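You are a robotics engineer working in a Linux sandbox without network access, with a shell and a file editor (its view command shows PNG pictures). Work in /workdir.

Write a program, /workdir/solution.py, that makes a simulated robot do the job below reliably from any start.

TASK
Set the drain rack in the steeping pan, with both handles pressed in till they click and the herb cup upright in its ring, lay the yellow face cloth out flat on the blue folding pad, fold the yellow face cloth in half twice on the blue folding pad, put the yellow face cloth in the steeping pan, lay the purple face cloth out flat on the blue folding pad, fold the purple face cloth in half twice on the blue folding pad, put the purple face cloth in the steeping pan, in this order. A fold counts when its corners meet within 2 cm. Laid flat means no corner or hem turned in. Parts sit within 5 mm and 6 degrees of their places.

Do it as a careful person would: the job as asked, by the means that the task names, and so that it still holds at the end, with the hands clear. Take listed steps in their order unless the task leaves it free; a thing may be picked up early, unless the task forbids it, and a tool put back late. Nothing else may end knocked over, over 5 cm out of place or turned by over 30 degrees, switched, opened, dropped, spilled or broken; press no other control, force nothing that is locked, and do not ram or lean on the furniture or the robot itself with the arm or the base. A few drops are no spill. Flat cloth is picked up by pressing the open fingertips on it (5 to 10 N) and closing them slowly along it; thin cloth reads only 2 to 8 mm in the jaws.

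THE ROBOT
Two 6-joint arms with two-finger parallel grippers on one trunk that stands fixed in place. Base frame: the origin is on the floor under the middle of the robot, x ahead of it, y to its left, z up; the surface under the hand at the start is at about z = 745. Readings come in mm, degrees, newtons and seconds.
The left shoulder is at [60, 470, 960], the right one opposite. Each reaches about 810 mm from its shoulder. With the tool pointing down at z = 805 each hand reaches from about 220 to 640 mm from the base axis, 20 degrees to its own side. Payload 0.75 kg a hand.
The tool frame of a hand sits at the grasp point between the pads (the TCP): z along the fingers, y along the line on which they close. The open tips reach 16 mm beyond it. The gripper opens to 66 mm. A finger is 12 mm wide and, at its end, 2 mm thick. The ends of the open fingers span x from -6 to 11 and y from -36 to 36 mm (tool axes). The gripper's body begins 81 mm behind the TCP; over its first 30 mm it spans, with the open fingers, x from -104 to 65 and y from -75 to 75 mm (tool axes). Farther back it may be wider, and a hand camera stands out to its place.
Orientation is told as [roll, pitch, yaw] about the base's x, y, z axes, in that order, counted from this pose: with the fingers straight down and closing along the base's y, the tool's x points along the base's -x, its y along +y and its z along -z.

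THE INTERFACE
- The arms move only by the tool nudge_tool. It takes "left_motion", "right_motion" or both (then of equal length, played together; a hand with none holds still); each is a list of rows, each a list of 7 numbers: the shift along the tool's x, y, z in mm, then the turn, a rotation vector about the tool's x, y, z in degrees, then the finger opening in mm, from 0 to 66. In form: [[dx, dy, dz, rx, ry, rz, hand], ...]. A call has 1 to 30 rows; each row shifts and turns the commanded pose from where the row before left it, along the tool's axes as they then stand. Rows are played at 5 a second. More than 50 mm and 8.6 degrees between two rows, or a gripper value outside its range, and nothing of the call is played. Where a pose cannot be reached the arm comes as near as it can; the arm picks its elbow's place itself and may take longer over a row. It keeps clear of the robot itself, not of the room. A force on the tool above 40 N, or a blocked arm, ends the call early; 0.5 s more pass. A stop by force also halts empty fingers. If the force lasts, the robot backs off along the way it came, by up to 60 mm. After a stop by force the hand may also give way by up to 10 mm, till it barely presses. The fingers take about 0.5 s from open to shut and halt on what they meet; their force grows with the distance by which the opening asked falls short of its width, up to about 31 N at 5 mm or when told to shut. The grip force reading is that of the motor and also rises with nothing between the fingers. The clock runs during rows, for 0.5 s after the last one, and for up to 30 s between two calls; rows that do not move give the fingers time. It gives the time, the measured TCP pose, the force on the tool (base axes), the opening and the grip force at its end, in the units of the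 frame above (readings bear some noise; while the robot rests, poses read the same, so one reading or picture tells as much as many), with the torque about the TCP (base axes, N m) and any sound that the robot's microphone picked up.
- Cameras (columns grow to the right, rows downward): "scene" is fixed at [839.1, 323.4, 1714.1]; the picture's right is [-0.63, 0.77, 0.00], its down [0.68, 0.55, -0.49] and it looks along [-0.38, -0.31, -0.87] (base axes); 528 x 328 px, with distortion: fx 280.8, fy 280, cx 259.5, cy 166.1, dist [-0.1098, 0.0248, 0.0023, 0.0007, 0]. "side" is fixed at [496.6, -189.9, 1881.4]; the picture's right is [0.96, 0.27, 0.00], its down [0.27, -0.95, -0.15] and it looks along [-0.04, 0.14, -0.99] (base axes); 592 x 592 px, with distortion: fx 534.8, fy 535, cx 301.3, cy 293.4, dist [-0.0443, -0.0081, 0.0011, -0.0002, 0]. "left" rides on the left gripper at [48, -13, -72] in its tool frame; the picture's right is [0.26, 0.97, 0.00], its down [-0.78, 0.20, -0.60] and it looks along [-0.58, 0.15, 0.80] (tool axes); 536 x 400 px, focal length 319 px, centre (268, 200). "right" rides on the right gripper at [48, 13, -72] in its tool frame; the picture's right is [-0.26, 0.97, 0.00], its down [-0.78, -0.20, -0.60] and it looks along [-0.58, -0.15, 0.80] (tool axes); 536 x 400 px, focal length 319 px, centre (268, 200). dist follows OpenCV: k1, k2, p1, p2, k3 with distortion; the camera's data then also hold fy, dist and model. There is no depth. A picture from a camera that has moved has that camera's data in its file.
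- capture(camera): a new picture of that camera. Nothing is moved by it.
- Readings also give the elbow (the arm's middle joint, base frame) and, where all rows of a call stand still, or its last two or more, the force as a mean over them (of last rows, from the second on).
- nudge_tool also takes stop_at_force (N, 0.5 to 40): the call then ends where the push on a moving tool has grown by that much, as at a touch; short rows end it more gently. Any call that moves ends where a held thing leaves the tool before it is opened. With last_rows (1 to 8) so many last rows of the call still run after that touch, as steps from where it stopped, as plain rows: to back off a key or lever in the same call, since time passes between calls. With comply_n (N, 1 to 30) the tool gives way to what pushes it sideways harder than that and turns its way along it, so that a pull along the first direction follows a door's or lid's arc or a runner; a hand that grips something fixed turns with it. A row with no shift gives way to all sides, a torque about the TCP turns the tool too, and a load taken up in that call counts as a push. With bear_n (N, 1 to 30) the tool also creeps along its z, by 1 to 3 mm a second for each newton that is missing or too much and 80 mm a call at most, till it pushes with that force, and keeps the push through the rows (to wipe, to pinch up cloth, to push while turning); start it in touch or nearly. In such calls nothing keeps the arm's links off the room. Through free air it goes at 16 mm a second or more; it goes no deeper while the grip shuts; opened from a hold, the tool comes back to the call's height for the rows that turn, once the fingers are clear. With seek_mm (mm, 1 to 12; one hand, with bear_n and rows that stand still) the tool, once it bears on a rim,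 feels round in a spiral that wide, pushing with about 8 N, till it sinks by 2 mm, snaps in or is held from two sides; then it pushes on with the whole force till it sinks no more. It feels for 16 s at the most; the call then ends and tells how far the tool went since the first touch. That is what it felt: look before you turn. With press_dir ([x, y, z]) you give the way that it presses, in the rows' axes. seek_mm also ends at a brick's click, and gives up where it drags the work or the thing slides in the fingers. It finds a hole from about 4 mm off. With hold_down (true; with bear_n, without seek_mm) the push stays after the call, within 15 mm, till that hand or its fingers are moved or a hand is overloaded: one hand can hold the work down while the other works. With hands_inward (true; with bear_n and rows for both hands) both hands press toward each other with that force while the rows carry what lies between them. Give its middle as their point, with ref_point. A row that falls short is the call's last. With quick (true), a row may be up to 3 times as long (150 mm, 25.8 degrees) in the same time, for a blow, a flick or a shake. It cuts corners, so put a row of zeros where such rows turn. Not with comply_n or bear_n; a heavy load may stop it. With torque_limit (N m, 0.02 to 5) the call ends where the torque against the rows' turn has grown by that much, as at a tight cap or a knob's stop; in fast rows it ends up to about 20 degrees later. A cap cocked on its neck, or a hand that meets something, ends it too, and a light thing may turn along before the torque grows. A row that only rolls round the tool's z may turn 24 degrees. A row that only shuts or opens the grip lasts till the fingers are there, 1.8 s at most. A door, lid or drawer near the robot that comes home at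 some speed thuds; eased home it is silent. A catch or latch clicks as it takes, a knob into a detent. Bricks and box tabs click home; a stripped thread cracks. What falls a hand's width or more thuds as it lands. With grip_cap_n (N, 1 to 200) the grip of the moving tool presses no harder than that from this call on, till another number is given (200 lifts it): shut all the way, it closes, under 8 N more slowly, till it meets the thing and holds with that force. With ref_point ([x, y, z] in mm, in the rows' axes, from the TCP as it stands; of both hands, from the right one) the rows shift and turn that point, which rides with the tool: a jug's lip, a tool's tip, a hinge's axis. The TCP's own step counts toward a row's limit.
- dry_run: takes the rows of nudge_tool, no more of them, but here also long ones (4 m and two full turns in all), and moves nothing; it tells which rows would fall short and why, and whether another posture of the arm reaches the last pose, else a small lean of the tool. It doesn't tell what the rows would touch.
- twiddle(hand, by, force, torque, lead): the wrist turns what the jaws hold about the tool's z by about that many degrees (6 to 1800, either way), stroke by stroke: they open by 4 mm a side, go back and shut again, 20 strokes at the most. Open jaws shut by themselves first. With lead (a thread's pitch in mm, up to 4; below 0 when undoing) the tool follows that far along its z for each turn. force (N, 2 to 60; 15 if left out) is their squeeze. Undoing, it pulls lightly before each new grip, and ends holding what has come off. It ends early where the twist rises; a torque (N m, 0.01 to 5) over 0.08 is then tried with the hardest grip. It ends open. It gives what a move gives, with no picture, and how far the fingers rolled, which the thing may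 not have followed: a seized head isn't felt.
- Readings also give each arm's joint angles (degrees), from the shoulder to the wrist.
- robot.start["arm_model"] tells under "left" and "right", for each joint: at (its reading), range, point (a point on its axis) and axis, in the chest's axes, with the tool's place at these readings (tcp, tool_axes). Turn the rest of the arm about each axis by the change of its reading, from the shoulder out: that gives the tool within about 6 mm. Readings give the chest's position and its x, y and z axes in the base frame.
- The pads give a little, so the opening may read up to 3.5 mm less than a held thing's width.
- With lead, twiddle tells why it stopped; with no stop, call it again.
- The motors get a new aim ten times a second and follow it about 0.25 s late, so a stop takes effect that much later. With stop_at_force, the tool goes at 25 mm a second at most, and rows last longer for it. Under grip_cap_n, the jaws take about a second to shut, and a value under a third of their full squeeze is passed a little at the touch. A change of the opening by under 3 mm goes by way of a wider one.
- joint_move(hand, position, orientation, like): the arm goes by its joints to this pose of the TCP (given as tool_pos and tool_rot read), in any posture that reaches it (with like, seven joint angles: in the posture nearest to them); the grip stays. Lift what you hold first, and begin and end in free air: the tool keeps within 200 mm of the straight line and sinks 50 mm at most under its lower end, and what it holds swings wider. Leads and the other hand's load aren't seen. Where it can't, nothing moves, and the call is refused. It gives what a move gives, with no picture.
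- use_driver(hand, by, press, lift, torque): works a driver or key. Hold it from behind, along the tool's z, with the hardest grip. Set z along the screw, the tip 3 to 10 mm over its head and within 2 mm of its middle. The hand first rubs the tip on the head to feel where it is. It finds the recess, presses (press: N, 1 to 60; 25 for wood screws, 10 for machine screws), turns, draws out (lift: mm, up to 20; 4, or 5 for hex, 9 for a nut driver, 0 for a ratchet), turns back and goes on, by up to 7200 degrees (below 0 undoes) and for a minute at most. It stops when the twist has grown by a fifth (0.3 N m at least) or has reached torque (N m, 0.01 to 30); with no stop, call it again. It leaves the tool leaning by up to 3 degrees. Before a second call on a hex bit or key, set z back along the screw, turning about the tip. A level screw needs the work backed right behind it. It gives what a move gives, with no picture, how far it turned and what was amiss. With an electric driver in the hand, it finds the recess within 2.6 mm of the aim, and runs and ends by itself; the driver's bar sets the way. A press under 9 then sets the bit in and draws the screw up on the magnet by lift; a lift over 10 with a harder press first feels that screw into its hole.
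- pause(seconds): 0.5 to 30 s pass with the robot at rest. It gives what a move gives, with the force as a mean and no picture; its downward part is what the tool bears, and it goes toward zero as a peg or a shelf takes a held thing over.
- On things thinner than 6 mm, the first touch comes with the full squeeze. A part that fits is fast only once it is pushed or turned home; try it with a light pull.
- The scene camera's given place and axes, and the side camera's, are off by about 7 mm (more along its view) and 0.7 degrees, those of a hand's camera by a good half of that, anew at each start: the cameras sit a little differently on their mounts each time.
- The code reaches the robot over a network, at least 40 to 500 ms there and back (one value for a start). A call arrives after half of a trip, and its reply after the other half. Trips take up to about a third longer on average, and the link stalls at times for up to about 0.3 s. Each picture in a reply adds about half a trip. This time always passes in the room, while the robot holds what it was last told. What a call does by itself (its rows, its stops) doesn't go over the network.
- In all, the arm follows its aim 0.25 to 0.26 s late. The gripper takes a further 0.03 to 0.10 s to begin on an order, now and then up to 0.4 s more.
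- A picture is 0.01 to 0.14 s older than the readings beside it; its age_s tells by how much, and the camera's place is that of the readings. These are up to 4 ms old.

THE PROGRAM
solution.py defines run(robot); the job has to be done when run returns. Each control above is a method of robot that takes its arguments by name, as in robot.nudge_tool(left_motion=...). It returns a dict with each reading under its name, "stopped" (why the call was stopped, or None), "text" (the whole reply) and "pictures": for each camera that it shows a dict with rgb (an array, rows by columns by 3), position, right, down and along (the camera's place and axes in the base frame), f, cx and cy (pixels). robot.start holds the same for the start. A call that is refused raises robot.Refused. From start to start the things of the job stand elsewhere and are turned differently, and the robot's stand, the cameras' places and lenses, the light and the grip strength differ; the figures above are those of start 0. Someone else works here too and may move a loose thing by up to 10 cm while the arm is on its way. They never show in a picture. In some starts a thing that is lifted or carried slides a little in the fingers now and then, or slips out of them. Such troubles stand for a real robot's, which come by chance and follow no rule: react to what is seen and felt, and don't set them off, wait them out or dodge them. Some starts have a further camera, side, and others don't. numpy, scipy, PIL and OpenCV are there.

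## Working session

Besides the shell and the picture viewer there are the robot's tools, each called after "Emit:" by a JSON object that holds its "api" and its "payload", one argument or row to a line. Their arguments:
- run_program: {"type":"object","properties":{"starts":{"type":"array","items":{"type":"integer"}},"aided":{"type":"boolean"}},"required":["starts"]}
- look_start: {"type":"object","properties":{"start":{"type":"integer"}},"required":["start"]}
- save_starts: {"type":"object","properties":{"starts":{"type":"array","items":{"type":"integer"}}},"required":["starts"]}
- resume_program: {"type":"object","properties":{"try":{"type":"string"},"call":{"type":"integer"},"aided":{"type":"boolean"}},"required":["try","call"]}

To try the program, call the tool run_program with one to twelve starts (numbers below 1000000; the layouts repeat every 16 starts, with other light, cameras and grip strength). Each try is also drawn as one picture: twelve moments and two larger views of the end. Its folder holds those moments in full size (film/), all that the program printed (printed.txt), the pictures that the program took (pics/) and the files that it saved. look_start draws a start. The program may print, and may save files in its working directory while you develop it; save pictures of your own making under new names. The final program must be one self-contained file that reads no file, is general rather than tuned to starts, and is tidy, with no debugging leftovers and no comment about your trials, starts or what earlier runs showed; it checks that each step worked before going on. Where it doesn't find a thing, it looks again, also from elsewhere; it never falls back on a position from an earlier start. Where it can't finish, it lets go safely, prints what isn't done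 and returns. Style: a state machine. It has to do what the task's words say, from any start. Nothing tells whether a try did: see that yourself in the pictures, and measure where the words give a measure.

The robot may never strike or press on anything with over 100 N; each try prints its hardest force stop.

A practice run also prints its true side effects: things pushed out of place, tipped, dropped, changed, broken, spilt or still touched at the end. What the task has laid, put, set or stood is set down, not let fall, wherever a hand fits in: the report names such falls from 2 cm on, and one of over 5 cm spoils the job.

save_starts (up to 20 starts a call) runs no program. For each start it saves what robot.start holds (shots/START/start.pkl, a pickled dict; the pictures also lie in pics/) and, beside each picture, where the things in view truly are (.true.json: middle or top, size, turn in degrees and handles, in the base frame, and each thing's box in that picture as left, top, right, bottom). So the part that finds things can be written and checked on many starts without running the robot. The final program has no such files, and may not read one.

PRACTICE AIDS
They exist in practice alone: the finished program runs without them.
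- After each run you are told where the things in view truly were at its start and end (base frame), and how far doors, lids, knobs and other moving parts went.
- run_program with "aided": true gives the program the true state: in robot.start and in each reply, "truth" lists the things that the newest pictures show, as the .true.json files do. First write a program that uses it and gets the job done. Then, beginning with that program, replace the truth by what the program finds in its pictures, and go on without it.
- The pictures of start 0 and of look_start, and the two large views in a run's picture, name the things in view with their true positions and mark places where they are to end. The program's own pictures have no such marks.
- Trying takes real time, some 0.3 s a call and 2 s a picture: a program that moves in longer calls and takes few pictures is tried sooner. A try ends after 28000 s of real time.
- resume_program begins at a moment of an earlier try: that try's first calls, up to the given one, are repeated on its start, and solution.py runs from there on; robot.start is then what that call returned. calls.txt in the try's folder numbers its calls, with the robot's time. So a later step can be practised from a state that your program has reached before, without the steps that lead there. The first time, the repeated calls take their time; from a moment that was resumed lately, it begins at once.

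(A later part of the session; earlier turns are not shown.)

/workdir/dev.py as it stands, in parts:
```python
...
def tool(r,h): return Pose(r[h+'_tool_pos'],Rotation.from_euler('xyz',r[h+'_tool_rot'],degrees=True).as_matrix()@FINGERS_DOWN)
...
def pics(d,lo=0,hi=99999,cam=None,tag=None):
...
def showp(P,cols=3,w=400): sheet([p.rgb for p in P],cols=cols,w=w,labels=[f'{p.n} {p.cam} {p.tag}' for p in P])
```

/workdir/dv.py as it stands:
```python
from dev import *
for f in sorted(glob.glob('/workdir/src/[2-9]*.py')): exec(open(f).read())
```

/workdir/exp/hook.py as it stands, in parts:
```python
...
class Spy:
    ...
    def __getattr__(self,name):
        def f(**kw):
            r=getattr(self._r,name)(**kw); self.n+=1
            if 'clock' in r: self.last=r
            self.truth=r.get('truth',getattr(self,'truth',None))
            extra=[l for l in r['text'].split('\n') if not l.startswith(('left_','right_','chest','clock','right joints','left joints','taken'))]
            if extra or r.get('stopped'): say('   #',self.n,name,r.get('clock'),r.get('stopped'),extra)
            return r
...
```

Emit:
{"api": "run_program", "payload": {
  "starts": [0,1,2,3,4,6,7,9],
  "aided": true
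}}

```text
start 0: the program ran to its end; ended at 557 s after 279 calls; force stops 0; side effects: none; picture: runs/008_start0/film.png
truly, at the start (base frame, mm): drain rack middle [526.0, 46.0, 765.0], turned -60.0 degrees; herb cup middle [312.0, -481.0, 774.0], turned 107.0 degrees; lifting handle middle [356.0, -207.0, 778.0], turned 152.0 degrees; lifting handle middle [312.0, -378.0, 778.0], turned 94.0 degrees; face cloth middle [409.0, 358.0, 769.0], its own corners [[385.0, 430.0, 748.0], [337.0, 342.0, 749.0], [484.0, 290.0, 748.0], [389.0, 449.0, 789.0]], 25% lying open; blue folding pad top [495.0, 5.0, 749.0], turned 90.0 degrees; pan top [545.0, -330.0, 749.0], turned -90.0 degrees; face cloth middle [676.0, 386.0, 767.0], its own corners [[699.0, 387.0, 748.0], [670.0, 303.0, 784.0], [753.0, 466.0, 748.0], [652.0, 498.0, 748.0]], 33% lying open; steeping pan middle [545.0, -330.0, 770.0], turned -90.0 degrees
truly, at the end (base frame, mm): drain rack middle [544.0, -326.0, 765.0], turned -91.0 degrees; herb cup middle [312.0, -481.0, 774.0], turned 107.0 degrees; lifting handle middle [424.0, -323.0, 797.0], turned 172.0 degrees; lifting handle middle [641.0, -332.0, 782.0], turned 129.0 degrees; face cloth middle [409.0, 358.0, 769.0], its own corners [[385.0, 430.0, 748.0], [337.0, 342.0, 749.0], [484.0, 290.0, 748.0], [389.0, 449.0, 789.0]], 25% lying open; blue folding pad top [495.0, 5.0, 749.0], turned 90.0 degrees; pan top [542.0, -327.0, 749.0], turned -91.0 degrees; face cloth middle [676.0, 386.0, 767.0], its own corners [[699.0, 387.0, 748.0], [670.0, 303.0, 784.0], [753.0, 466.0, 748.0], [652.0, 498.0, 748.0]], 33% lying open; steeping pan middle [542.0, -327.0, 770.0], turned -91.0 degrees

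start 1: the program ran to its end; ended at 313 s after 209 calls; force stops 0; side effects: none; picture: runs/008_start1/film.png
truly, at the start (base frame, mm): drain rack middle [525.0, -59.0, 765.0], turned 135.0 degrees; herb cup middle [299.0, -431.0, 774.0], turned -85.0 degrees; lifting handle middle [352.0, -553.0, 778.0], turned 76.0 degrees; lifting handle middle [313.0, -21.0, 782.0], turned -112.0 degrees; face cloth middle [333.0, 266.0, 768.0], its own corners [[323.0, 336.0, 748.0], [282.0, 244.0, 748.0], [408.0, 188.0, 748.0], [339.0, 369.0, 763.0]], 25% lying open; blue folding pad top [445.0, -45.0, 749.0], turned 90.0 degrees; pan top [495.0, -380.0, 749.0], turned -90.0 degrees; face cloth middle [550.0, 310.0, 767.0], its own corners [[584.0, 310.0, 749.0], [512.0, 231.0, 748.0], [556.0, 407.0, 777.0], [545.0, 449.0, 751.0]], 26% lying open; steeping pan middle [495.0, -380.0, 770.0], turned -90.0 degrees
truly, at the end (base frame, mm): drain rack middle [525.0, -59.0, 765.0], turned 135.0 degrees; herb cup middle [299.0, -431.0, 774.0], turned -85.0 degrees; lifting handle middle [479.0, -185.0, 769.0], turned 109.0 degrees; lifting handle middle [442.0, -100.0, 769.0], turned 129.0 degrees; face cloth middle [333.0, 266.0, 768.0], its own corners [[323.0, 336.0, 748.0], [282.0, 244.0, 748.0], [408.0, 188.0, 748.0], [339.0, 369.0, 763.0]], 25% lying open; blue folding pad top [445.0, -45.0, 749.0], turned 90.0 degrees; pan top [495.0, -380.0, 749.0], turned -90.0 degrees; face cloth middle [550.0, 310.0, 767.0], its own corners [[584.0, 310.0, 749.0], [512.0, 231.0, 748.0], [556.0, 407.0, 777.0], [545.0, 449.0, 751.0]], 26% lying open; steeping pan middle [495.0, -380.0, 770.0], turned -90.0 degrees

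start 2: the program ran to its end; ended at 383 s after 251 calls; force stops 0; side effects: none; picture: runs/008_start2/film.png
truly, at the start (base frame, mm): drain rack middle [459.0, 98.0, 765.0], turned -29.0 degrees; herb cup middle [327.0, -447.0, 774.0], turned -171.0 degrees; lifting handle middle [333.0, -128.0, 782.0], turned 121.0 degrees; lifting handle middle [465.0, -129.0, 782.0], turned 109.0 degrees; face cloth middle [320.0, 406.0, 769.0], its own corners [[282.0, 462.0, 748.0], [261.0, 360.0, 752.0], [402.0, 369.0, 748.0], [250.0, 465.0, 748.0]], 25% lying open; blue folding pad top [445.0, 55.0, 749.0], turned 90.0 degrees; pan top [495.0, -280.0, 749.0], turned -90.0 degrees; face cloth middle [538.0, 433.0, 767.0], its own corners [[571.0, 429.0, 748.0], [490.0, 358.0, 750.0], [550.0, 529.0, 776.0], [559.0, 572.0, 751.0]], 26% lying open; steeping pan middle [495.0, -280.0, 770.0], turned -90.0 degrees
truly, at the end (base frame, mm): drain rack middle [479.0, -279.0, 784.0], turned 91.0 degrees; herb cup middle [327.0, -447.0, 774.0], turned -171.0 degrees; lifting handle middle [603.0, -277.0, 796.0], turned -139.0 degrees; lifting handle middle [472.0, -75.0, 760.0], turned 166.0 degrees; face cloth middle [320.0, 406.0, 769.0], its own corners [[282.0, 462.0, 748.0], [261.0, 360.0, 752.0], [402.0, 369.0, 748.0], [250.0, 465.0, 748.0]], 25% lying open; blue folding pad top [445.0, 55.0, 749.0], turned 90.0 degrees; pan top [496.0, -279.0, 749.0], turned -90.0 degrees; face cloth middle [538.0, 433.0, 767.0], its own corners [[571.0, 429.0, 748.0], [490.0, 358.0, 750.0], [550.0, 529.0, 776.0], [559.0, 572.0, 751.0]], 26% lying open; steeping pan middle [496.0, -279.0, 770.0], turned -90.0 degrees

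start 3: the program ran to its end; ended at 680 s after 335 calls; force stops 1, the hardest at 40 N; side effects: none; picture: runs/008_start3/film.png
truly, at the start (base frame, mm): drain rack middle [528.0, -43.0, 765.0], turned 170.0 degrees; herb cup middle [307.0, -530.0, 774.0], turned -162.0 degrees; lifting handle middle [338.0, -245.0, 782.0], turned 118.0 degrees; lifting handle middle [365.0, -59.0, 782.0], turned 112.0 degrees; face cloth middle [376.0, 252.0, 770.0], its own corners [[358.0, 321.0, 748.0], [312.0, 230.0, 750.0], [461.0, 172.0, 748.0], [334.0, 346.0, 763.0]], 23% lying open; blue folding pad top [445.0, -95.0, 749.0], turned 90.0 degrees; pan top [495.0, -430.0, 749.0], turned -90.0 degrees; face cloth middle [582.0, 292.0, 768.0], its own corners [[616.0, 292.0, 748.0], [555.0, 207.0, 751.0], [561.0, 385.0, 776.0], [568.0, 432.0, 752.0]], 25% lying open; steeping pan middle [495.0, -430.0, 770.0], turned -90.0 degrees
truly, at the end (base frame, mm): drain rack middle [480.0, -398.0, 784.0], turned -87.0 degrees; herb cup middle [289.0, -523.0, 774.0], turned -161.0 degrees; lifting handle middle [600.0, -399.0, 815.0], turned -147.0 degrees; lifting handle middle [654.0, -142.0, 756.0], turned 175.0 degrees; face cloth middle [376.0, 252.0, 770.0], its own corners [[358.0, 321.0, 748.0], [312.0, 230.0, 750.0], [461.0, 172.0, 748.0], [334.0, 346.0, 763.0]], 23% lying open; blue folding pad top [445.0, -95.0, 749.0], turned 90.0 degrees; pan top [481.0, -415.0, 749.0], turned -88.0 degrees; face cloth middle [582.0, 292.0, 768.0], its own corners [[616.0, 292.0, 748.0], [555.0, 207.0, 751.0], [561.0, 385.0, 776.0], [568.0, 432.0, 752.0]], 25% lying open; steeping pan middle [481.0, -415.0, 770.0], turned -88.0 degrees

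start 4: the program ran to its end; ended at 363 s after 247 calls; force stops 0; side effects: none; picture: runs/008_start4/film.png
truly, at the start (base frame, mm): drain rack middle [541.0, 38.0, 763.0], turned 91.0 degrees; herb cup middle [281.0, -345.0, 774.0], turned 6.0 degrees; lifting handle middle [325.0, -45.0, 782.0], turned 17.0 degrees; lifting handle middle [394.0, -106.0, 782.0], turned 43.0 degrees; face cloth middle [352.0, 362.0, 770.0], its own corners [[312.0, 420.0, 748.0], [305.0, 315.0, 748.0], [450.0, 307.0, 748.0], [314.0, 449.0, 779.0]], 27% lying open; blue folding pad top [445.0, 55.0, 749.0], turned 90.0 degrees; pan top [495.0, -280.0, 749.0], turned -90.0 degrees; face cloth middle [589.0, 467.0, 766.0], its own corners [[614.0, 469.0, 748.0], [577.0, 385.0, 783.0], [679.0, 531.0, 748.0], [572.0, 582.0, 748.0]], 33% lying open; steeping pan middle [495.0, -280.0, 770.0], turned -90.0 degrees
truly, at the end (base frame, mm): drain rack middle [497.0, -284.0, 783.0], turned 92.0 degrees; herb cup middle [281.0, -345.0, 774.0], turned 6.0 degrees; lifting handle middle [384.0, -288.0, 833.0], turned 10.0 degrees; lifting handle middle [394.0, -106.0, 782.0], turned 43.0 degrees; face cloth middle [352.0, 362.0, 770.0], its own corners [[312.0, 420.0, 748.0], [305.0, 315.0, 748.0], [450.0, 307.0, 748.0], [314.0, 449.0, 779.0]], 27% lying open; blue folding pad top [445.0, 55.0, 749.0], turned 90.0 degrees; pan top [503.0, -284.0, 749.0], turned -89.0 degrees; face cloth middle [589.0, 467.0, 766.0], its own corners [[614.0, 469.0, 748.0], [577.0, 385.0, 783.0], [679.0, 531.0, 748.0], [572.0, 582.0, 748.0]], 33% lying open; steeping pan middle [503.0, -284.0, 770.0], turned -89.0 degrees

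start 6: the program ran to its end; ended at 464 s after 260 calls; force stops 0; side effects: none; picture: runs/008_start6/film.png
truly, at the start (base frame, mm): drain rack middle [514.0, 58.0, 765.0], turned 53.0 degrees; herb cup middle [340.0, -361.0, 774.0], turned -153.0 degrees; lifting handle middle [316.0, -169.0, 782.0], turned 50.0 degrees; lifting handle middle [431.0, -162.0, 782.0], turned 131.0 degrees; face cloth middle [421.0, 380.0, 768.0], its own corners [[400.0, 448.0, 748.0], [368.0, 348.0, 748.0], [508.0, 316.0, 748.0], [401.0, 476.0, 766.0]], 26% lying open; blue folding pad top [495.0, 5.0, 749.0], turned 90.0 degrees; pan top [545.0, -330.0, 749.0], turned -90.0 degrees; face cloth middle [614.0, 414.0, 764.0], its own corners [[645.0, 408.0, 748.0], [569.0, 334.0, 748.0], [660.0, 512.0, 771.0], [641.0, 532.0, 748.0]], 27% lying open; steeping pan middle [545.0, -330.0, 770.0], turned -90.0 degrees
truly, at the end (base frame, mm): drain rack middle [514.0, 58.0, 765.0], turned 53.0 degrees; herb cup middle [340.0, -361.0, 774.0], turned -153.0 degrees; lifting handle middle [439.0, 159.0, 780.0], turned -50.0 degrees; lifting handle middle [460.0, 104.0, 769.0], turned -43.0 degrees; face cloth middle [421.0, 380.0, 768.0], its own corners [[400.0, 448.0, 748.0], [368.0, 348.0, 748.0], [508.0, 316.0, 748.0], [401.0, 476.0, 766.0]], 26% lying open; blue folding pad top [495.0, 5.0, 749.0], turned 90.0 degrees; pan top [545.0, -330.0, 749.0], turned -90.0 degrees; face cloth middle [614.0, 414.0, 764.0], its own corners [[645.0, 408.0, 748.0], [569.0, 334.0, 748.0], [660.0, 512.0, 771.0], [641.0, 532.0, 748.0]], 27% lying open; steeping pan middle [545.0, -330.0, 770.0], turned -90.0 degrees

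start 7: the program ran to its end; ended at 368 s after 251 calls; force stops 0; side effects: none; picture: runs/008_start7/film.png
truly, at the start (base frame, mm): drain rack middle [542.0, 1.0, 765.0], turned -56.0 degrees; herb cup middle [356.0, -447.0, 774.0], turned 145.0 degrees; lifting handle middle [340.0, -242.0, 781.0], turned -90.0 degrees; lifting handle middle [300.0, -358.0, 778.0], turned -45.0 degrees; face cloth middle [395.0, 323.0, 771.0], its own corners [[347.0, 375.0, 748.0], [371.0, 263.0, 748.0], [494.0, 292.0, 750.0], [338.0, 397.0, 757.0]], 25% lying open; blue folding pad top [495.0, 5.0, 749.0], turned 90.0 degrees; pan top [545.0, -330.0, 749.0], turned -90.0 degrees; face cloth middle [654.0, 362.0, 767.0], its own corners [[685.0, 355.0, 748.0], [606.0, 286.0, 748.0], [660.0, 458.0, 774.0], [672.0, 504.0, 748.0]], 26% lying open; steeping pan middle [545.0, -330.0, 770.0], turned -90.0 degrees
truly, at the end (base frame, mm): drain rack middle [550.0, -328.0, 765.0], turned 90.0 degrees; herb cup middle [356.0, -447.0, 774.0], turned 145.0 degrees; lifting handle middle [670.0, -328.0, 797.0], turned 65.0 degrees; lifting handle middle [428.0, -403.0, 769.0], turned -31.0 degrees; face cloth middle [395.0, 323.0, 771.0], its own corners [[347.0, 375.0, 748.0], [371.0, 263.0, 748.0], [494.0, 292.0, 750.0], [338.0, 397.0, 757.0]], 25% lying open; blue folding pad top [495.0, 5.0, 749.0], turned 90.0 degrees; pan top [548.0, -330.0, 749.0], turned -90.0 degrees; face cloth middle [654.0, 362.0, 767.0], its own corners [[685.0, 355.0, 748.0], [606.0, 286.0, 748.0], [660.0, 458.0, 774.0], [672.0, 504.0, 748.0]], 26% lying open; steeping pan middle [548.0, -330.0, 770.0], turned -90.0 degrees

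start 9: the program ran to its end; ended at 382 s after 249 calls; force stops 1, the hardest at 40 N; side effects: none; picture: runs/008_start9/film.png
truly, at the start (base frame, mm): drain rack middle [571.0, 18.0, 765.0], turned 62.0 degrees; herb cup middle [338.0, -388.0, 774.0], turned 169.0 degrees; lifting handle middle [314.0, -289.0, 778.0], turned 95.0 degrees; lifting handle middle [348.0, -80.0, 782.0], turned -83.0 degrees; face cloth middle [391.0, 384.0, 770.0], its own corners [[364.0, 448.0, 748.0], [351.0, 344.0, 748.0], [475.0, 318.0, 749.0], [362.0, 477.0, 775.0]], 25% lying open; blue folding pad top [495.0, 5.0, 749.0], turned 90.0 degrees; pan top [545.0, -330.0, 749.0], turned -90.0 degrees; face cloth middle [653.0, 368.0, 765.0], its own corners [[678.0, 359.0, 748.0], [592.0, 303.0, 763.0], [766.0, 412.0, 748.0], [663.0, 517.0, 748.0]], 37% lying open; steeping pan middle [545.0, -330.0, 770.0], turned -90.0 degrees
truly, at the end (base frame, mm): drain rack middle [547.0, -327.0, 765.0], turned 90.0 degrees; herb cup middle [338.0, -388.0, 774.0], turned 169.0 degrees; lifting handle middle [653.0, -305.0, 769.0], turned -68.0 degrees; lifting handle middle [427.0, -327.0, 797.0], turned -35.0 degrees; face cloth middle [391.0, 384.0, 770.0], its own corners [[364.0, 448.0, 748.0], [351.0, 344.0, 748.0], [475.0, 318.0, 749.0], [362.0, 477.0, 775.0]], 25% lying open; blue folding pad top [495.0, 5.0, 749.0], turned 90.0 degrees; pan top [546.0, -329.0, 749.0], turned -90.0 degrees; face cloth middle [653.0, 368.0, 765.0], its own corners [[678.0, 359.0, 748.0], [592.0, 303.0, 763.0], [766.0, 412.0, 748.0], [663.0, 517.0, 748.0]], 37% lying open; steeping pan middle [546.0, -329.0, 770.0], turned -90.0 degrees
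```

```bash
cd /workdir; for d in runs/008_*; do echo == $d; grep -E "SETBACK|#|^rack|   T" $d/dev.log | cut -c1-220; tail -3 $d/printed.txt; done
```

```text
== runs/008_start0
   # 55 nudge_tool 103.5 None ['heard: snap']
rack [506.0, -329.8, 792.6] [-4.7, -1.5, -90.9] pan [539.0, -332.8, 749.0] [0.0, 0.0, 89.5]
SETBACK set_rack the rack was moved
SETBACK set_rack the handle slipped or met something
rack [543.5, -338.3, 747.4] [-0.8, -2.3, -2.6] pan [535.2, -331.4, 749.0] [0.0, 0.0, 88.5]
SETBACK set_rack the rack was moved
SETBACK fit_handle the handle did not click
SETBACK take the handle is no longer where it was seen
SETBACK fit_handle the handle is no longer where it was seen
SETBACK take the handle is no longer where it was seen
SETBACK fit_handle the handle is no longer where it was seen
SETBACK take the handle is no longer where it was seen
SETBACK fit_handle the handle is no longer where it was seen
   T drain  [544, -326, 765] y-91 t0 | herb c [312, -481, 774] y107 t0 | liftin [424, -323, 797] y172 t0 | liftin [641, -332, 782] y129 t52 | steepi [542, -327, 770] y-91 t0
== runs/008_start1
SETBACK fit_handle the handle did not click
SETBACK fit_handle the handle did not click
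SETBACK fit_handle no loose handle was seen
SETBACK fit_handle no loose handle was seen
SETBACK fit_handle no loose handle was seen
SETBACK fit_handle no loose handle was seen
SETBACK fit_handle no loose handle was seen
SETBACK fit_handle no loose handle was seen
SETBACK fit_handle no loose handle was seen
SETBACK fit_handle no loose handle was seen
   T drain  [525, -59, 765] y135 t0 | herb c [299, -431, 774] y-85 t0 | liftin [479, -185, 769] y109 t79 | liftin [442, -100, 769] y129 t80 | steepi [495, -380, 770] y-90 t0
== runs/008_start2
SETBACK fit_handle the handle did not click
   # 88 nudge_tool 128.5 None ['heard: snap']
   # 110 nudge_tool 174.3 None ['heard: thud']
rack [489.9, -297.9, 788.8] [-18.3, -4.0, -86.9] pan [497.6, -283.4, 749.0] [0.0, 0.0, 89.5]
SETBACK set_rack the rack was moved
SETBACK set_rack the rack was moved
SETBACK set_rack the rack was moved
SETBACK set_rack the rack was moved
SETBACK set_rack the rack was moved
SETBACK set_rack the rack was moved
SETBACK set_rack the rack was moved
   T drain  [479, -279, 784] y91 t9 | herb c [327, -447, 774] y-171 t0 | liftin [603, -277, 796] y-139 t9 | liftin [472, -75, 760] y166 t79 | steepi [496, -279, 770] y-90 t0
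== runs/008_start3
SETBACK fit_handle the handle did not click
   # 113 nudge_tool 204.8 None ['heard: snap']
   # 127 nudge_tool 231.7 stopped in row 9 (right hand): the held thing left the tool; the commanded pose is now the measured one ['stopped in row 9 (right hand): the held thing left the tool; the commanded pose is now t
SETBACK set_rack the handle slipped or met something
rack [504.4, -429.5, 762.3] [1.2, -0.9, -90.2] pan [499.2, -430.0, 749.0] [0.0, 0.0, 89.7]
SETBACK set_rack the rack was moved
   # 207 nudge_tool 400.2 stopped in row 22 (right hand): the force on the tool passed its limit at 40 N (the readings are from after the stop); the commanded pose is now the measured one ['stops so far: 1, the hardest a
SETBACK set_rack the handle slipped or met something
   # 208 nudge_tool 402.4 None ['stops so far: 1, the hardest at 40 N']
   # 209 nudge_tool 403.8 None ['stops so far: 1, the hardest at 40 N']
   # 210 nudge_tool 407.9 None ['stops so far: 1, the hardest at 40 N']
   # 212 nudge_tool 411.3 None ['stops so far: 1, the hardest at 40 N']
   # 214 nudge_tool 414.1 None ['stops so far: 1, the hardest at 40 N']
   # 216 nudge_tool 417.1 None ['stops so far: 1, the hardest at 40 N']
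   # 218 nudge_tool 420.2 None ['stops so far: 1, the hardest at 40 N']
   # 220 nudge_tool 423.6 None ['stops so far: 1, the hardest at 40 N']
   # 222 nudge_tool 429.3 None ['stops so far: 1, the hardest at 40 N']
   # 224 nudge_tool 432.4 None ['stops so far: 1, the hardest at 40 N']
   # 226 nudge_tool 438.9 None ['stops so far: 1, the hardest at 40 N']
   # 228 nudge_tool 442.0 None ['stops so far: 1, the hardest at 40 N']
   # 229 nudge_tool 443.6 None ['stops so far: 1, the hardest at 40 N']
   # 230 nudge_tool 445.3 None ['stops so far: 1, the hardest at 40 N']
   # 231 nudge_tool 446.9 None ['stops so far: 1, the hardest at 40 N']
   # 232 nudge_tool 448.8 None ['stops so far: 1, the hardest at 40 N']
   # 233 nudge_tool 454.2 None ['stops so far: 1, the hardest at 40 N']
   # 235 nudge_tool 457.2 None ['stops so far: 1, the hardest at 40 N']
   # 236 nudge_tool 462.8 None ['stops so far: 1, the hardest at 40 N']
   # 238 nudge_tool 466.1 None ['stops so far: 1, the hardest at 40 N']
   # 240 nudge_tool 469.1 None ['stops so far: 1, the hardest at 40 N']
   # 241 nudge_tool 474.5 None ['stops so far: 1, the hardest at 40 N']
   # 243 nudge_tool 478.0 None ['stops so far: 1, the hardest at 40 N']
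   # 245 nudge_tool 481.0 None ['stops so far: 1, the hardest at 40 N']
   # 246 nudge_tool 486.4 None ['stops so far: 1, the hardest at 40 N']
   # 248 nudge_tool 489.8 None ['stops so far: 1, the hardest at 40 N']
SETBACK set_rack the handle slipped or met something
   # 249 nudge_tool 492.8 None ['stops so far: 1, the hardest at 40 N']
   # 250 nudge_tool 495.1 None ['stops so far: 1, the hardest at 40 N']
   # 252 nudge_tool 498.3 None ['stops so far: 1, the hardest at 40 N']
   # 254 nudge_tool 501.1 None ['stops so far: 1, the hardest at 40 N']
   # 256 nudge_tool 504.0 None ['stops so far: 1, the hardest at 40 N']
   # 258 nudge_tool 507.3 None ['stops so far: 1, the hardest at 40 N']
   # 260 nudge_tool 510.8 None ['stops so far: 1, the hardest at 40 N']
   # 262 nudge_tool 516.4 None ['stops so far: 1, the hardest at 40 N']
   # 264 nudge_tool 519.7 None ['stops so far: 1, the hardest at 40 N']
   # 266 nudge_tool 523.6 None ['stops so far: 1, the hardest at 40 N']
   # 268 nudge_tool 526.7 None ['stops so far: 1, the hardest at 40 N']
   # 269 nudge_tool 529.3 None ['stops so far: 1, the hardest at 40 N']
   # 270 nudge_tool 535.1 None ['stops so far: 1, the hardest at 40 N']
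   # 272 nudge_tool 538.0 None ['stops so far: 1, the hardest at 40 N']
   # 273 nudge_tool 543.0 None ['stops so far: 1, the hardest at 40 N']
   # 275 nudge_tool 546.7 None ['stops so far: 1, the hardest at 40 N']
   # 277 nudge_tool 549.6 None ['stops so far: 1, the hardest at 40 N']
   # 278 nudge_tool 554.7 None ['stops so far: 1, the hardest at 40 N']
   # 280 nudge_tool 558.4 None ['stops so far: 1, the hardest at 40 N']
   # 282 nudge_tool 561.3 None ['stops so far: 1, the hardest at 40 N']
   # 283 nudge_tool 566.8 None ['stops so far: 1, the hardest at 40 N']
   # 285 nudge_tool 570.2 None ['stops so far: 1, the hardest at 40 N']
   # 286 nudge_tool 572.3 None ['stops so far: 1, the hardest at 40 N']
   # 287 nudge_tool 574.3 None ['stops so far: 1, the hardest at 40 N']
rack [492.0, -421.2, 761.6] [0.8, -0.7, -87.8] pan [488.8, -422.6, 749.0] [0.0, 0.0, 92.0]
   # 288 nudge_tool 577.7 None ['stops so far: 1, the hardest at 40 N']
   # 290 nudge_tool 580.9 None ['stops so far: 1, the hardest at 40 N']
   # 292 nudge_tool 587.5 None ['stops so far: 1, the hardest at 40 N']
SETBACK set_rack the rack was moved
   # 294 nudge_tool 591.2 None ['stops so far: 1, the hardest at 40 N']
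   # 295 nudge_tool 592.4 None ['stops so far: 1, the hardest at 40 N']
   # 296 nudge_tool 596.5 None ['stops so far: 1, the hardest at 40 N']
   # 298 nudge_tool 599.6 None ['stops so far: 1, the hardest at 40 N']
   # 300 nudge_tool 602.4 None ['stops so far: 1, the hardest at 40 N']
   # 302 nudge_tool 605.2 None ['stops so far: 1, the hardest at 40 N']
   # 304 nudge_tool 608.5 None ['stops so far: 1, the hardest at 40 N']
   # 306 nudge_tool 612.0 None ['stops so far: 1, the hardest at 40 N']
   # 308 nudge_tool 618.1 None ['stops so far: 1, the hardest at 40 N']
   # 310 nudge_tool 621.3 None ['stops so far: 1, the hardest at 40 N']
   # 312 nudge_tool 628.2 None ['stops so far: 1, the hardest at 40 N']
   # 314 nudge_tool 631.2 None ['stops so far: 1, the hardest at 40 N']
   # 315 nudge_tool 633.5 None ['stops so far: 1, the hardest at 40 N']
   # 316 nudge_tool 636.1 None ['stops so far: 1, the hardest at 40 N']
   # 318 nudge_tool 639.0 None ['stops so far: 1, the hardest at 40 N']
   # 319 nudge_tool 644.6 None ['stops so far: 1, the hardest at 40 N']
   # 321 nudge_tool 648.3 None ['stops so far: 1, the hardest at 40 N']
   # 323 nudge_tool 651.3 None ['stops so far: 1, the hardest at 40 N']
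   # 324 nudge_tool 656.7 None ['stops so far: 1, the hardest at 40 N']
   # 326 nudge_tool 660.5 None ['stops so far: 1, the hardest at 40 N']
   # 328 nudge_tool 663.4 None ['stops so far: 1, the hardest at 40 N']
   # 329 nudge_tool 668.6 None ['stops so far: 1, the hardest at 40 N']
   # 331 nudge_tool 672.0 None ['stops so far: 1, the hardest at 40 N']
   # 332 nudge_tool 673.7 None ['stops so far: 1, the hardest at 40 N']
   # 333 nudge_tool 675.6 None ['stops so far: 1, the hardest at 40 N']
rack [490.8, -420.1, 763.2] [1.1, -1.0, -88.2] pan [485.9, -417.9, 749.0] [0.0, 0.0, 91.5]
   # 334 nudge_tool 679.4 None ['stops so far: 1, the hardest at 40 N']
   T drain  [480, -398, 784] y-87 t13 | herb c [289, -523, 774] y-161 t0 | liftin [600, -399, 815] y-147 t13 | liftin [654, -142, 756] y175 t79 | steepi [481, -415, 770] y-88 t0
== runs/008_start4
   # 60 nudge_tool 92.8 None ['heard: snap']
SETBACK set_rack the handle slipped or met something
SETBACK set_rack the rack was moved
SETBACK set_rack the rack was moved
SETBACK set_rack the rack was moved
SETBACK set_rack the rack was moved
SETBACK set_rack the rack was moved
SETBACK set_rack the rack was moved
SETBACK set_rack the rack was moved
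SETBACK set_rack the rack was moved
   T drain  [497, -284, 783] y92 t9 | herb c [281, -345, 774] y6 t0 | liftin [384, -288, 833] y10 t9 | liftin [394, -106, 782] y43 t0 | steepi [503, -284, 770] y-89 t0
== runs/008_start6
SETBACK fit_handle the handle did not click
SETBACK fit_handle the handle did not find its hole
SETBACK take the handle is no longer where it was seen
SETBACK fit_handle the handle is no longer where it was seen
SETBACK take the handle is no longer where it was seen
SETBACK fit_handle the handle is no longer where it was seen
SETBACK take the handle is no longer where it was seen
SETBACK fit_handle the handle is no longer where it was seen
SETBACK take the handle is no longer where it was seen
SETBACK fit_handle the handle is no longer where it was seen
SETBACK take the handle is no longer where it was seen
SETBACK fit_handle the handle is no longer where it was seen
SETBACK take the handle is no longer where it was seen
SETBACK fit_handle the handle is no longer where it was seen
SETBACK take the handle is no longer where it was seen
SETBACK fit_handle the handle is no longer where it was seen
SETBACK take the handle is no longer where it was seen
SETBACK fit_handle the handle is no longer where it was seen
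   T drain  [514, 58, 765] y53 t0 | herb c [340, -361, 774] y-153 t0 | liftin [439, 159, 780] y-50 t104 | liftin [460, 104, 769] y-43 t80 | steepi [545, -330, 770] y-90 t0
== runs/008_start7
   # 56 nudge_tool 80.5 None ['heard: snap']
rack [544.2, -330.7, 745.2] [0.8, -0.2, -90.4] pan [542.4, -331.4, 749.0] [0.0, 0.0, 89.8]
SETBACK fit_handle the handle did not find its hole
SETBACK take the handle is no longer where it was seen
SETBACK fit_handle the handle is no longer where it was seen
SETBACK take the handle is no longer where it was seen
SETBACK fit_handle the handle is no longer where it was seen
SETBACK take the handle was moved
SETBACK fit_handle the handle was moved
SETBACK take the handle is no longer where it was seen
SETBACK fit_handle the handle is no longer where it was seen
SETBACK take the handle is no longer where it was seen
SETBACK fit_handle the handle is no longer where it was seen
SETBACK take the handle is no longer where it was seen
SETBACK fit_handle the handle is no longer where it was seen
SETBACK take the handle is no longer where it was seen
SETBACK fit_handle the handle is no longer where it was seen
   T drain  [550, -328, 765] y90 t0 | herb c [356, -447, 774] y145 t0 | liftin [670, -328, 797] y65 t0 | liftin [428, -403, 769] y-31 t80 | steepi [548, -330, 770] y-90 t0
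== runs/008_start9
   # 54 nudge_tool 86.6 None ['heard: snap']
   # 70 nudge_tool 112.6 stopped in row 6 (right hand): the force on the tool passed its limit at 40 N (the readings are from after the stop); the commanded pose is now the measured one ['stops so far: 1, the hardest at 
SETBACK set_rack the handle slipped or met something
   # 71 nudge_tool 114.1 None ['stops so far: 1, the hardest at 40 N']
   # 72 nudge_tool 115.3 None ['stops so far: 1, the hardest at 40 N']
   # 73 nudge_tool 119.5 None ['stops so far: 1, the hardest at 40 N']
   # 75 nudge_tool 121.9 None ['stops so far: 1, the hardest at 40 N']
   # 77 nudge_tool 124.0 None ['stops so far: 1, the hardest at 40 N']
   # 79 nudge_tool 126.2 None ['stops so far: 1, the hardest at 40 N']
   # 81 nudge_tool 128.8 None ['stops so far: 1, the hardest at 40 N']
   # 83 nudge_tool 131.6 None ['stops so far: 1, the hardest at 40 N']
   # 85 nudge_tool 135.7 None ['stops so far: 1, the hardest at 40 N']
   # 87 nudge_tool 138.2 None ['stops so far: 1, the hardest at 40 N']
   # 89 nudge_tool 143.3 None ['stops so far: 1, the hardest at 40 N']
   # 91 nudge_tool 145.6 None ['stops so far: 1, the hardest at 40 N']
   # 92 nudge_tool 146.9 None ['stops so far: 1, the hardest at 40 N']
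   # 93 nudge_tool 148.2 None ['stops so far: 1, the hardest at 40 N']
   # 94 nudge_tool 149.4 None ['stops so far: 1, the hardest at 40 N']
   # 95 nudge_tool 151.5 None ['stops so far: 1, the hardest at 40 N']
   # 96 nudge_tool 156.7 None ['stops so far: 1, the hardest at 40 N']
   # 98 nudge_tool 158.9 None ['stops so far: 1, the hardest at 40 N']
   # 99 nudge_tool 164.2 None ['stops so far: 1, the hardest at 40 N']
   # 101 nudge_tool 166.2 None ['stops so far: 1, the hardest at 40 N']
   # 102 nudge_tool 167.9 None ['stops so far: 1, the hardest at 40 N']
rack [548.2, -326.6, 747.5] [0.2, -0.3, 89.8] pan [546.8, -330.4, 749.0] [0.0, 0.0, 89.9]
   # 103 nudge_tool 168.8 None ['stops so far: 1, the hardest at 40 N']
   # 104 nudge_tool 171.9 None ['stops so far: 1, the hardest at 40 N']
   # 106 nudge_tool 175.3 None ['stops so far: 1, the hardest at 40 N']
   # 108 nudge_tool 177.7 None ['stops so far: 1, the hardest at 40 N']
   # 109 nudge_tool 179.0 None ['stops so far: 1, the hardest at 40 N']
   # 111 nudge_tool 181.4 None ['stops so far: 1, the hardest at 40 N']
   # 112 nudge_tool 186.1 None ['stops so far: 1, the hardest at 40 N']
   # 114 nudge_tool 188.1 None ['stops so far: 1, the hardest at 40 N']
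   # 115 nudge_tool 189.4 None ['stops so far: 1, the hardest at 40 N']
   # 116 nudge_tool 190.7 None ['stops so far: 1, the hardest at 40 N']
   # 117 nudge_tool 192.2 None ['stops so far: 1, the hardest at 40 N']
   # 118 nudge_tool 193.4 None ['stops so far: 1, the hardest at 40 N']
   # 119 nudge_tool 194.7 None ['stops so far: 1, the hardest at 40 N']
   # 120 nudge_tool 196.0 None ['stops so far: 1, the hardest at 40 N']
   # 121 nudge_tool 197.5 None ['stops so far: 1, the hardest at 40 N']
   # 122 nudge_tool 198.8 None ['stops so far: 1, the hardest at 40 N']
   # 123 nudge_tool 200.1 None ['stops so far: 1, the hardest at 40 N']
   # 124 nudge_tool 201.4 None ['stops so far: 1, the hardest at 40 N']
   # 125 nudge_tool 202.7 None ['stops so far: 1, the hardest at 40 N']
   # 126 nudge_tool 204.4 None ['stops so far: 1, the hardest at 40 N']
   # 127 nudge_tool 205.7 None ['stops so far: 1, the hardest at 40 N']
   # 128 nudge_tool 207.0 None ['stops so far: 1, the hardest at 40 N']
   # 129 nudge_tool 208.3 None ['stops so far: 1, the hardest at 40 N']
   # 130 nudge_tool 209.5 None ['stops so far: 1, the hardest at 40 N']
   # 131 nudge_tool 210.8 None ['stops so far: 1, the hardest at 40 N']
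   # 132 nudge_tool 212.1 None ['stops so far: 1, the hardest at 40 N']
   # 133 nudge_tool 213.6 None ['stops so far: 1, the hardest at 40 N']
   # 134 nudge_tool 214.9 None ['stops so far: 1, the hardest at 40 N']
   # 135 nudge_tool 216.4 None ['stops so far: 1, the hardest at 40 N']
   # 136 nudge_tool 217.8 None ['stops so far: 1, the hardest at 40 N']
   # 137 nudge_tool 219.1 None ['stops so far: 1, the hardest at 40 N']
   # 138 nudge_tool 220.4 None ['stops so far: 1, the hardest at 40 N']
   # 139 nudge_tool 221.7 None ['stops so far: 1, the hardest at 40 N']
   # 140 nudge_tool 223.2 None ['stops so far: 1, the hardest at 40 N']
   # 141 nudge_tool 224.4 None ['stops so far: 1, the hardest at 40 N']
   # 142 nudge_tool 226.3 None ['stops so far: 1, the hardest at 40 N']
   # 143 nudge_tool 227.6 None ['stops so far: 1, the hardest at 40 N']
   # 144 nudge_tool 228.9 None ['stops so far: 1, the hardest at 40 N']
   # 145 nudge_tool 230.5 None ['stops so far: 1, the hardest at 40 N']
   # 146 nudge_tool 231.8 None ['stops so far: 1, the hardest at 40 N']
   # 147 nudge_tool 232.9 None ['stops so far: 1, the hardest at 40 N']
   # 148 nudge_tool 234.2 None ['stops so far: 1, the hardest at 40 N']
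   # 149 nudge_tool 235.7 None ['stops so far: 1, the hardest at 40 N']
   # 150 nudge_tool 236.9 None ['stops so far: 1, the hardest at 40 N']
   # 151 nudge_tool 238.7 None ['stops so far: 1, the hardest at 40 N']
   # 152 nudge_tool 240.3 None ['stops so far: 1, the hardest at 40 N']
SETBACK fit_handle the handle did not click
   # 153 nudge_tool 241.6 None ['stops so far: 1, the hardest at 40 N']
   # 154 nudge_tool 242.5 None ['stops so far: 1, the hardest at 40 N']
   # 155 nudge_tool 246.0 None ['stops so far: 1, the hardest at 40 N']
   # 157 nudge_tool 248.4 None ['stops so far: 1, the hardest at 40 N']
   # 159 nudge_tool 250.6 None ['stops so far: 1, the hardest at 40 N']
   # 161 nudge_tool 252.7 None ['stops so far: 1, the hardest at 40 N']
   # 163 nudge_tool 255.3 None ['stops so far: 1, the hardest at 40 N']
   # 165 nudge_tool 258.1 None ['stops so far: 1, the hardest at 40 N']
   # 167 nudge_tool 262.8 None ['stops so far: 1, the hardest at 40 N']
SETBACK take the handle is no longer where it was seen
SETBACK fit_handle the handle is no longer where it was seen
   # 169 nudge_tool 264.4 None ['stops so far: 1, the hardest at 40 N']
   # 170 nudge_tool 266.9 None ['stops so far: 1, the hardest at 40 N']
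   # 172 nudge_tool 269.3 None ['stops so far: 1, the hardest at 40 N']
   # 174 nudge_tool 271.5 None ['stops so far: 1, the hardest at 40 N']
   # 176 nudge_tool 273.7 None ['stops so far: 1, the hardest at 40 N']
   # 178 nudge_tool 276.3 None ['stops so far: 1, the hardest at 40 N']
   # 180 nudge_tool 279.1 None ['stops so far: 1, the hardest at 40 N']
   # 182 nudge_tool 283.8 None ['stops so far: 1, the hardest at 40 N']
SETBACK take the handle is no longer where it was seen
SETBACK fit_handle the handle is no longer where it was seen
   # 184 nudge_tool 285.4 None ['stops so far: 1, the hardest at 40 N']
   # 185 nudge_tool 287.9 None ['stops so far: 1, the hardest at 40 N']
   # 187 nudge_tool 290.3 None ['stops so far: 1, the hardest at 40 N']
   # 189 nudge_tool 292.4 None ['stops so far: 1, the hardest at 40 N']
   # 191 nudge_tool 294.6 None ['stops so far: 1, the hardest at 40 N']
   # 193 nudge_tool 297.2 None ['stops so far: 1, the hardest at 40 N']
   # 195 nudge_tool 300.0 None ['stops so far: 1, the hardest at 40 N']
   # 197 nudge_tool 305.9 None ['stops so far: 1, the hardest at 40 N']
   # 199 nudge_tool 310.2 None ['stops so far: 1, the hardest at 40 N']
SETBACK take the handle was moved
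SETBACK fit_handle the handle was moved
   # 201 nudge_tool 312.3 None ['stops so far: 1, the hardest at 40 N']
   # 202 nudge_tool 313.4 None ['stops so far: 1, the hardest at 40 N']
   # 203 nudge_tool 315.7 None ['stops so far: 1, the hardest at 40 N']
   # 205 nudge_tool 318.1 None ['stops so far: 1, the hardest at 40 N']
   # 207 nudge_tool 320.3 None ['stops so far: 1, the hardest at 40 N']
   # 209 nudge_tool 322.5 None ['stops so far: 1, the hardest at 40 N']
   # 211 nudge_tool 325.1 None ['stops so far: 1, the hardest at 40 N']
   # 213 nudge_tool 327.9 None ['stops so far: 1, the hardest at 40 N']
   # 215 nudge_tool 333.8 None ['stops so far: 1, the hardest at 40 N']
SETBACK take the handle is no longer where it was seen
SETBACK fit_handle the handle is no longer where it was seen
   # 217 nudge_tool 335.4 None ['stops so far: 1, the hardest at 40 N']
   # 218 nudge_tool 337.3 None ['stops so far: 1, the hardest at 40 N']
   # 220 nudge_tool 339.7 None ['stops so far: 1, the hardest at 40 N']
   # 222 nudge_tool 341.9 None ['stops so far: 1, the hardest at 40 N']
   # 224 nudge_tool 344.1 None ['stops so far: 1, the hardest at 40 N']
   # 226 nudge_tool 346.7 None ['stops so far: 1, the hardest at 40 N']
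   # 228 nudge_tool 349.5 None ['stops so far: 1, the hardest at 40 N']
   # 230 nudge_tool 355.4 None ['stops so far: 1, the hardest at 40 N']
SETBACK take the handle is no longer where it was seen
SETBACK fit_handle the handle is no longer where it was seen
   # 232 nudge_tool 357.0 None ['stops so far: 1, the hardest at 40 N']
   # 233 nudge_tool 359.1 None ['stops so far: 1, the hardest at 40 N']
   # 235 nudge_tool 361.5 None ['stops so far: 1, the hardest at 40 N']
   # 237 nudge_tool 363.7 None ['stops so far: 1, the hardest at 40 N']
   # 239 nudge_tool 365.9 None ['stops so far: 1, the hardest at 40 N']
   # 241 nudge_tool 368.5 None ['stops so far: 1, the hardest at 40 N']
   # 243 nudge_tool 371.3 None ['stops so far: 1, the hardest at 40 N']
   # 245 nudge_tool 377.4 None ['stops so far: 1, the hardest at 40 N']
SETBACK take the handle is no longer where it was seen
SETBACK fit_handle the handle is no longer where it was seen
   # 247 nudge_tool 379.0 None ['stops so far: 1, the hardest at 40 N']
   # 248 nudge_tool 381.7 None ['stops so far: 1, the hardest at 40 N']
   T drain  [547, -327, 765] y90 t0 | herb c [338, -388, 774] y169 t0 | liftin [653, -305, 769] y-68 t80 | liftin [427, -327, 797] y-35 t0 | steepi [546, -329, 770] y-90 t0
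```

```bash
cd /workdir && sed -i "s/'right joints','left joints','taken'/'right joints','left joints','taken','stops so far'/" exp/hook.py && cat > lg <<'E'
#!/bin/bash
# lg RUN START FROM TO : compact log lines
grep -v "stops so far: [0-9]*, the hardest at [0-9]* N'\]$" runs/$1_start$2/dev.log | sed -n "$3,$4p" | sed -E 's/([0-9]\.[0-9])[0-9]+/\1/g; s/real=[0-9]+//; s/ right pos/ p/; s/, /,/g' | cut -c1-${5:-170}
E
chmod +x lg; ./lg 008 1 17 45; echo; ./lg 008 2 17 42
```

```text
    locate_rack [528.6,-62.3,749.1] [0.0,0.0,134.9]
    locate_rack [529.3,-62.3,748.8] [0.0,0.0,-45.0]
    locate_rack [529.0,-62.2,748.9] [0.1,0.0,134.9]
    locate_rack [529.1,-62.1,749.0] [0.0,0.0,-45.1]
    locate_rack [529.1,-61.9,748.9] [0.0,0.0,-45.1]
    locate_rack [529.0,-62.3,749.1] [0.0,0.1,134.9]
    locate_rack [529.0,-61.9,748.9] [-0.0,0.0,-45.1]
    locate_rack [529.1,-62.4,749.0] [0.0,-0.0,134.9]
    locate_rack [529.0,-62.3,749.1] [0.0,-0.0,134.9]
    locate_rack [529.2,-61.9,749.1] [0.1,0.0,134.9]
    locate_rack [529.1,-62.1,748.7] [-0.0,0.0,-45.1]
    locate_rack [528.8,-62.4,749.0] [-0.0,0.0,134.9]
> survey [29] t=47.2 
    locate_rack None
    locate_rack [528.4,-63.1,748.4] [0.1,0.1,134.9]
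    locate_rack [528.6,-62.7,749.0] [0.1,0.1,134.9]
    locate_rack [528.7,-62.0,749.4] [-0.1,-0.0,-45.1]
    locate_rack [528.8,-62.7,749.3] [-0.1,0.0,-45.1]
    locate_rack None
    fit_pan [495.4,-382.8,749.0] 89.7 34.0
[352.0,-554.0,814.0] [316.0,-24.0,814.0] [300.0,-432.0,803.0] [495.4,-382.8,749.0]
> fit_handle [41] t=63.1 
> take [41] t=63.1 
    fit_upright [317.7,-22.2,814.0] 0.7
    plan_transfer 0 60.1 40.1
    fit_upright [318.9,-20.8,810.1] 0.9
    fit_upright [318.3,-21.3,812.1] 0.9
    fit_upright [317.7,-22.1,814.0] 0.8
    fit_upright [317.2,-22.7,815.9] 0.6

    locate_rack [464.3,94.6,749.2] [-0.0,-0.1,-29.3]
    locate_rack [464.8,94.8,748.5] [-0.2,-0.0,150.7]
    locate_rack [464.3,94.5,749.0] [-0.1,-0.1,-29.3]
    locate_rack [464.4,94.6,749.4] [0.1,-0.2,-29.3]
    locate_rack [464.3,94.8,749.0] [-0.2,-0.0,150.7]
    locate_rack [464.8,94.6,748.8] [-0.2,-0.0,150.7]
    locate_rack [464.6,95.0,748.8] [0.1,-0.1,-29.3]
    locate_rack [464.9,94.3,749.3] [-0.1,0.0,150.6]
    locate_rack [464.7,94.5,749.1] [-0.1,-0.0,150.8]
    locate_rack [464.2,94.8,748.9] [0.0,-0.1,-29.3]
    locate_rack [464.5,94.6,749.2] [-0.3,0.1,150.7]
    locate_rack [464.1,94.7,748.6] [0.0,-0.1,-29.3]
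> survey [29] t=43.3 
    locate_rack None
    locate_rack None
    locate_rack [464.0,94.5,749.5] [-0.2,0.1,150.7]
    locate_rack [464.3,94.9,749.4] [-0.2,0.0,150.7]
    locate_rack None
    locate_rack None
    fit_pan [495.8,-283.2,749.0] 89.4 46.8
[470.0,-130.0,814.0] [336.0,-130.0,814.0] [326.0,-448.0,803.0] [495.8,-283.2,749.0]
> fit_handle [41] t=57.6 
> take [41] t=57.6 
    fit_upright [469.3,-131.1,814.0] 0.4
    plan_transfer 0 69.6 53.1
    fit_upright [469.8,-131.1,810.2] 0.8
```

```bash
cd /workdir && cat > tmp/t17.py <<'E'
from dv import *
P=[p for p in pics(1,lo=44,hi=70) if p.cam!='side'][:4]+[p for p in pics(2,lo=44,hi=70) if p.cam!='side'][:4]; showp(P,cols=4,w=380)
for p in P: print(p.n,p.tool.p.round(1),[(t['centre'],t['tilt']) for t in p.e['truth'] if t['name']=='lifting handle'])
E
timeout 60 ./py tmp/t17.py
```

```text
45 [320.2 -19.7 850.6] [([352.0, -553.0, 778.0], 0), ([313.0, -21.0, 782.0], 0)]
47 [320.3 -18.2 806.8] [([352.0, -553.0, 778.0], 0), ([313.0, -21.0, 782.0], 0)]
50 [ 443.9 -146.7  881.8] [([352.0, -553.0, 778.0], 0), ([436.0, -147.0, 858.0], 1)]
64 [ 272.1 -463.  1034.9] [([352.0, -553.0, 778.0], 0), ([459.0, -124.0, 781.0], 107)]
45 [ 469.6 -129.3  843.6] [([333.0, -128.0, 782.0], 0), ([465.0, -129.0, 782.0], 0)]
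47 [ 471.1 -127.9  809.4] [([333.0, -128.0, 782.0], 0), ([465.0, -129.0, 782.0], 0)]
50 [407.2  -5.8 897.1] [([333.0, -128.0, 782.0], 0), ([400.0, -7.0, 870.0], 1)]
63 [ 269.  -462.3 1034.2] [([333.0, -128.0, 782.0], 0), ([417.0, 15.0, 781.0], 107)]
```

```bash
cd /workdir && ./lg 008 1 46 57; echo; ./lg 008 2 43 56
```

```text
    fit_upright [317.4,-23.3,817.9] 0.5
    fit_upright [319.7,-20.2,810.1] 0.9
    locate_rack [529.2,-62.4,749.1] [0.0,-0.0,-45.2]
[53] t=85.0   p [445.5,-146.4,838.8] err [1.0,0.3,1.7] F [3.5,4.4,8.8] open 26.6 ff 25.6
[54] t=86.5   p [450.5,-142.1,837.3] err [5.9,4.6,16.2] F [6.2,4.8,17.3] open 26.6 ff 25.7
[55] t=88.3   p [452.5,-140.3,836.7] err [7.9,6.4,19.6] F [7.1,5.2,19.3] open 26.5 ff 25.6
[56] t=90.2   p [453.5,-139.6,836.0] err [9.0,7.0,22.9] F [11.0,8.5,20.8] open 26.5 ff 25.5
[57] t=92.1   p [454.0,-138.6,834.6] err [9.4,8.1,25.5] F [10.4,8.2,21.7] open 26.4 ff 25.9
[58] t=93.5   p [454.3,-138.2,835.0] err [0.4,0.4,0.4] F [9.8,9.3,4.7] open 26.4 ff 25.9
SETBACK fit_handle the handle did not click
> survey [61] t=98.2 
    locate_rack None

    fit_upright [469.4,-131.6,812.1] 0.8
    fit_upright [468.8,-132.3,814.0] 0.7
    fit_upright [468.4,-132.8,815.9] 0.5
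    fit_upright [467.7,-132.7,817.8] 0.4
    fit_upright [471.1,-130.4,810.2] 0.9
    locate_rack [464.2,94.4,749.2] [-0.1,-0.0,150.8]
[52] t=76.5   p [406.6,-9.0,841.0] err [-0.2,-0.4,1.6] F [9.7,14.0,11.1] open 26.4 ff 24.8
[53] t=78.2   p [410.7,-3.7,839.7] err [3.9,4.9,16.2] F [12.9,18.6,18.3] open 26.4 ff 24.0
[54] t=79.8   p [412.3,-2.3,839.3] err [5.4,6.2,19.8] F [13.4,19.2,18.9] open 26.4 ff 24.7
[55] t=81.6   p [413.1,-1.7,839.4] err [6.2,6.8,23.9] F [12.6,17.2,18.8] open 26.4 ff 24.1
[56] t=83.5   p [413.9,-0.8,838.8] err [7.0,7.8,27.4] F [-5.8,-9.5,18.3] open 26.4 ff 24.3
[57] t=84.7   p [414.6,0.1,838.4] err [0.7,0.9,-0.4] F [1.2,1.2,2.0] open 26.4 ff 24.8
SETBACK fit_handle the handle did not click
> survey [60] t=89.3 
```

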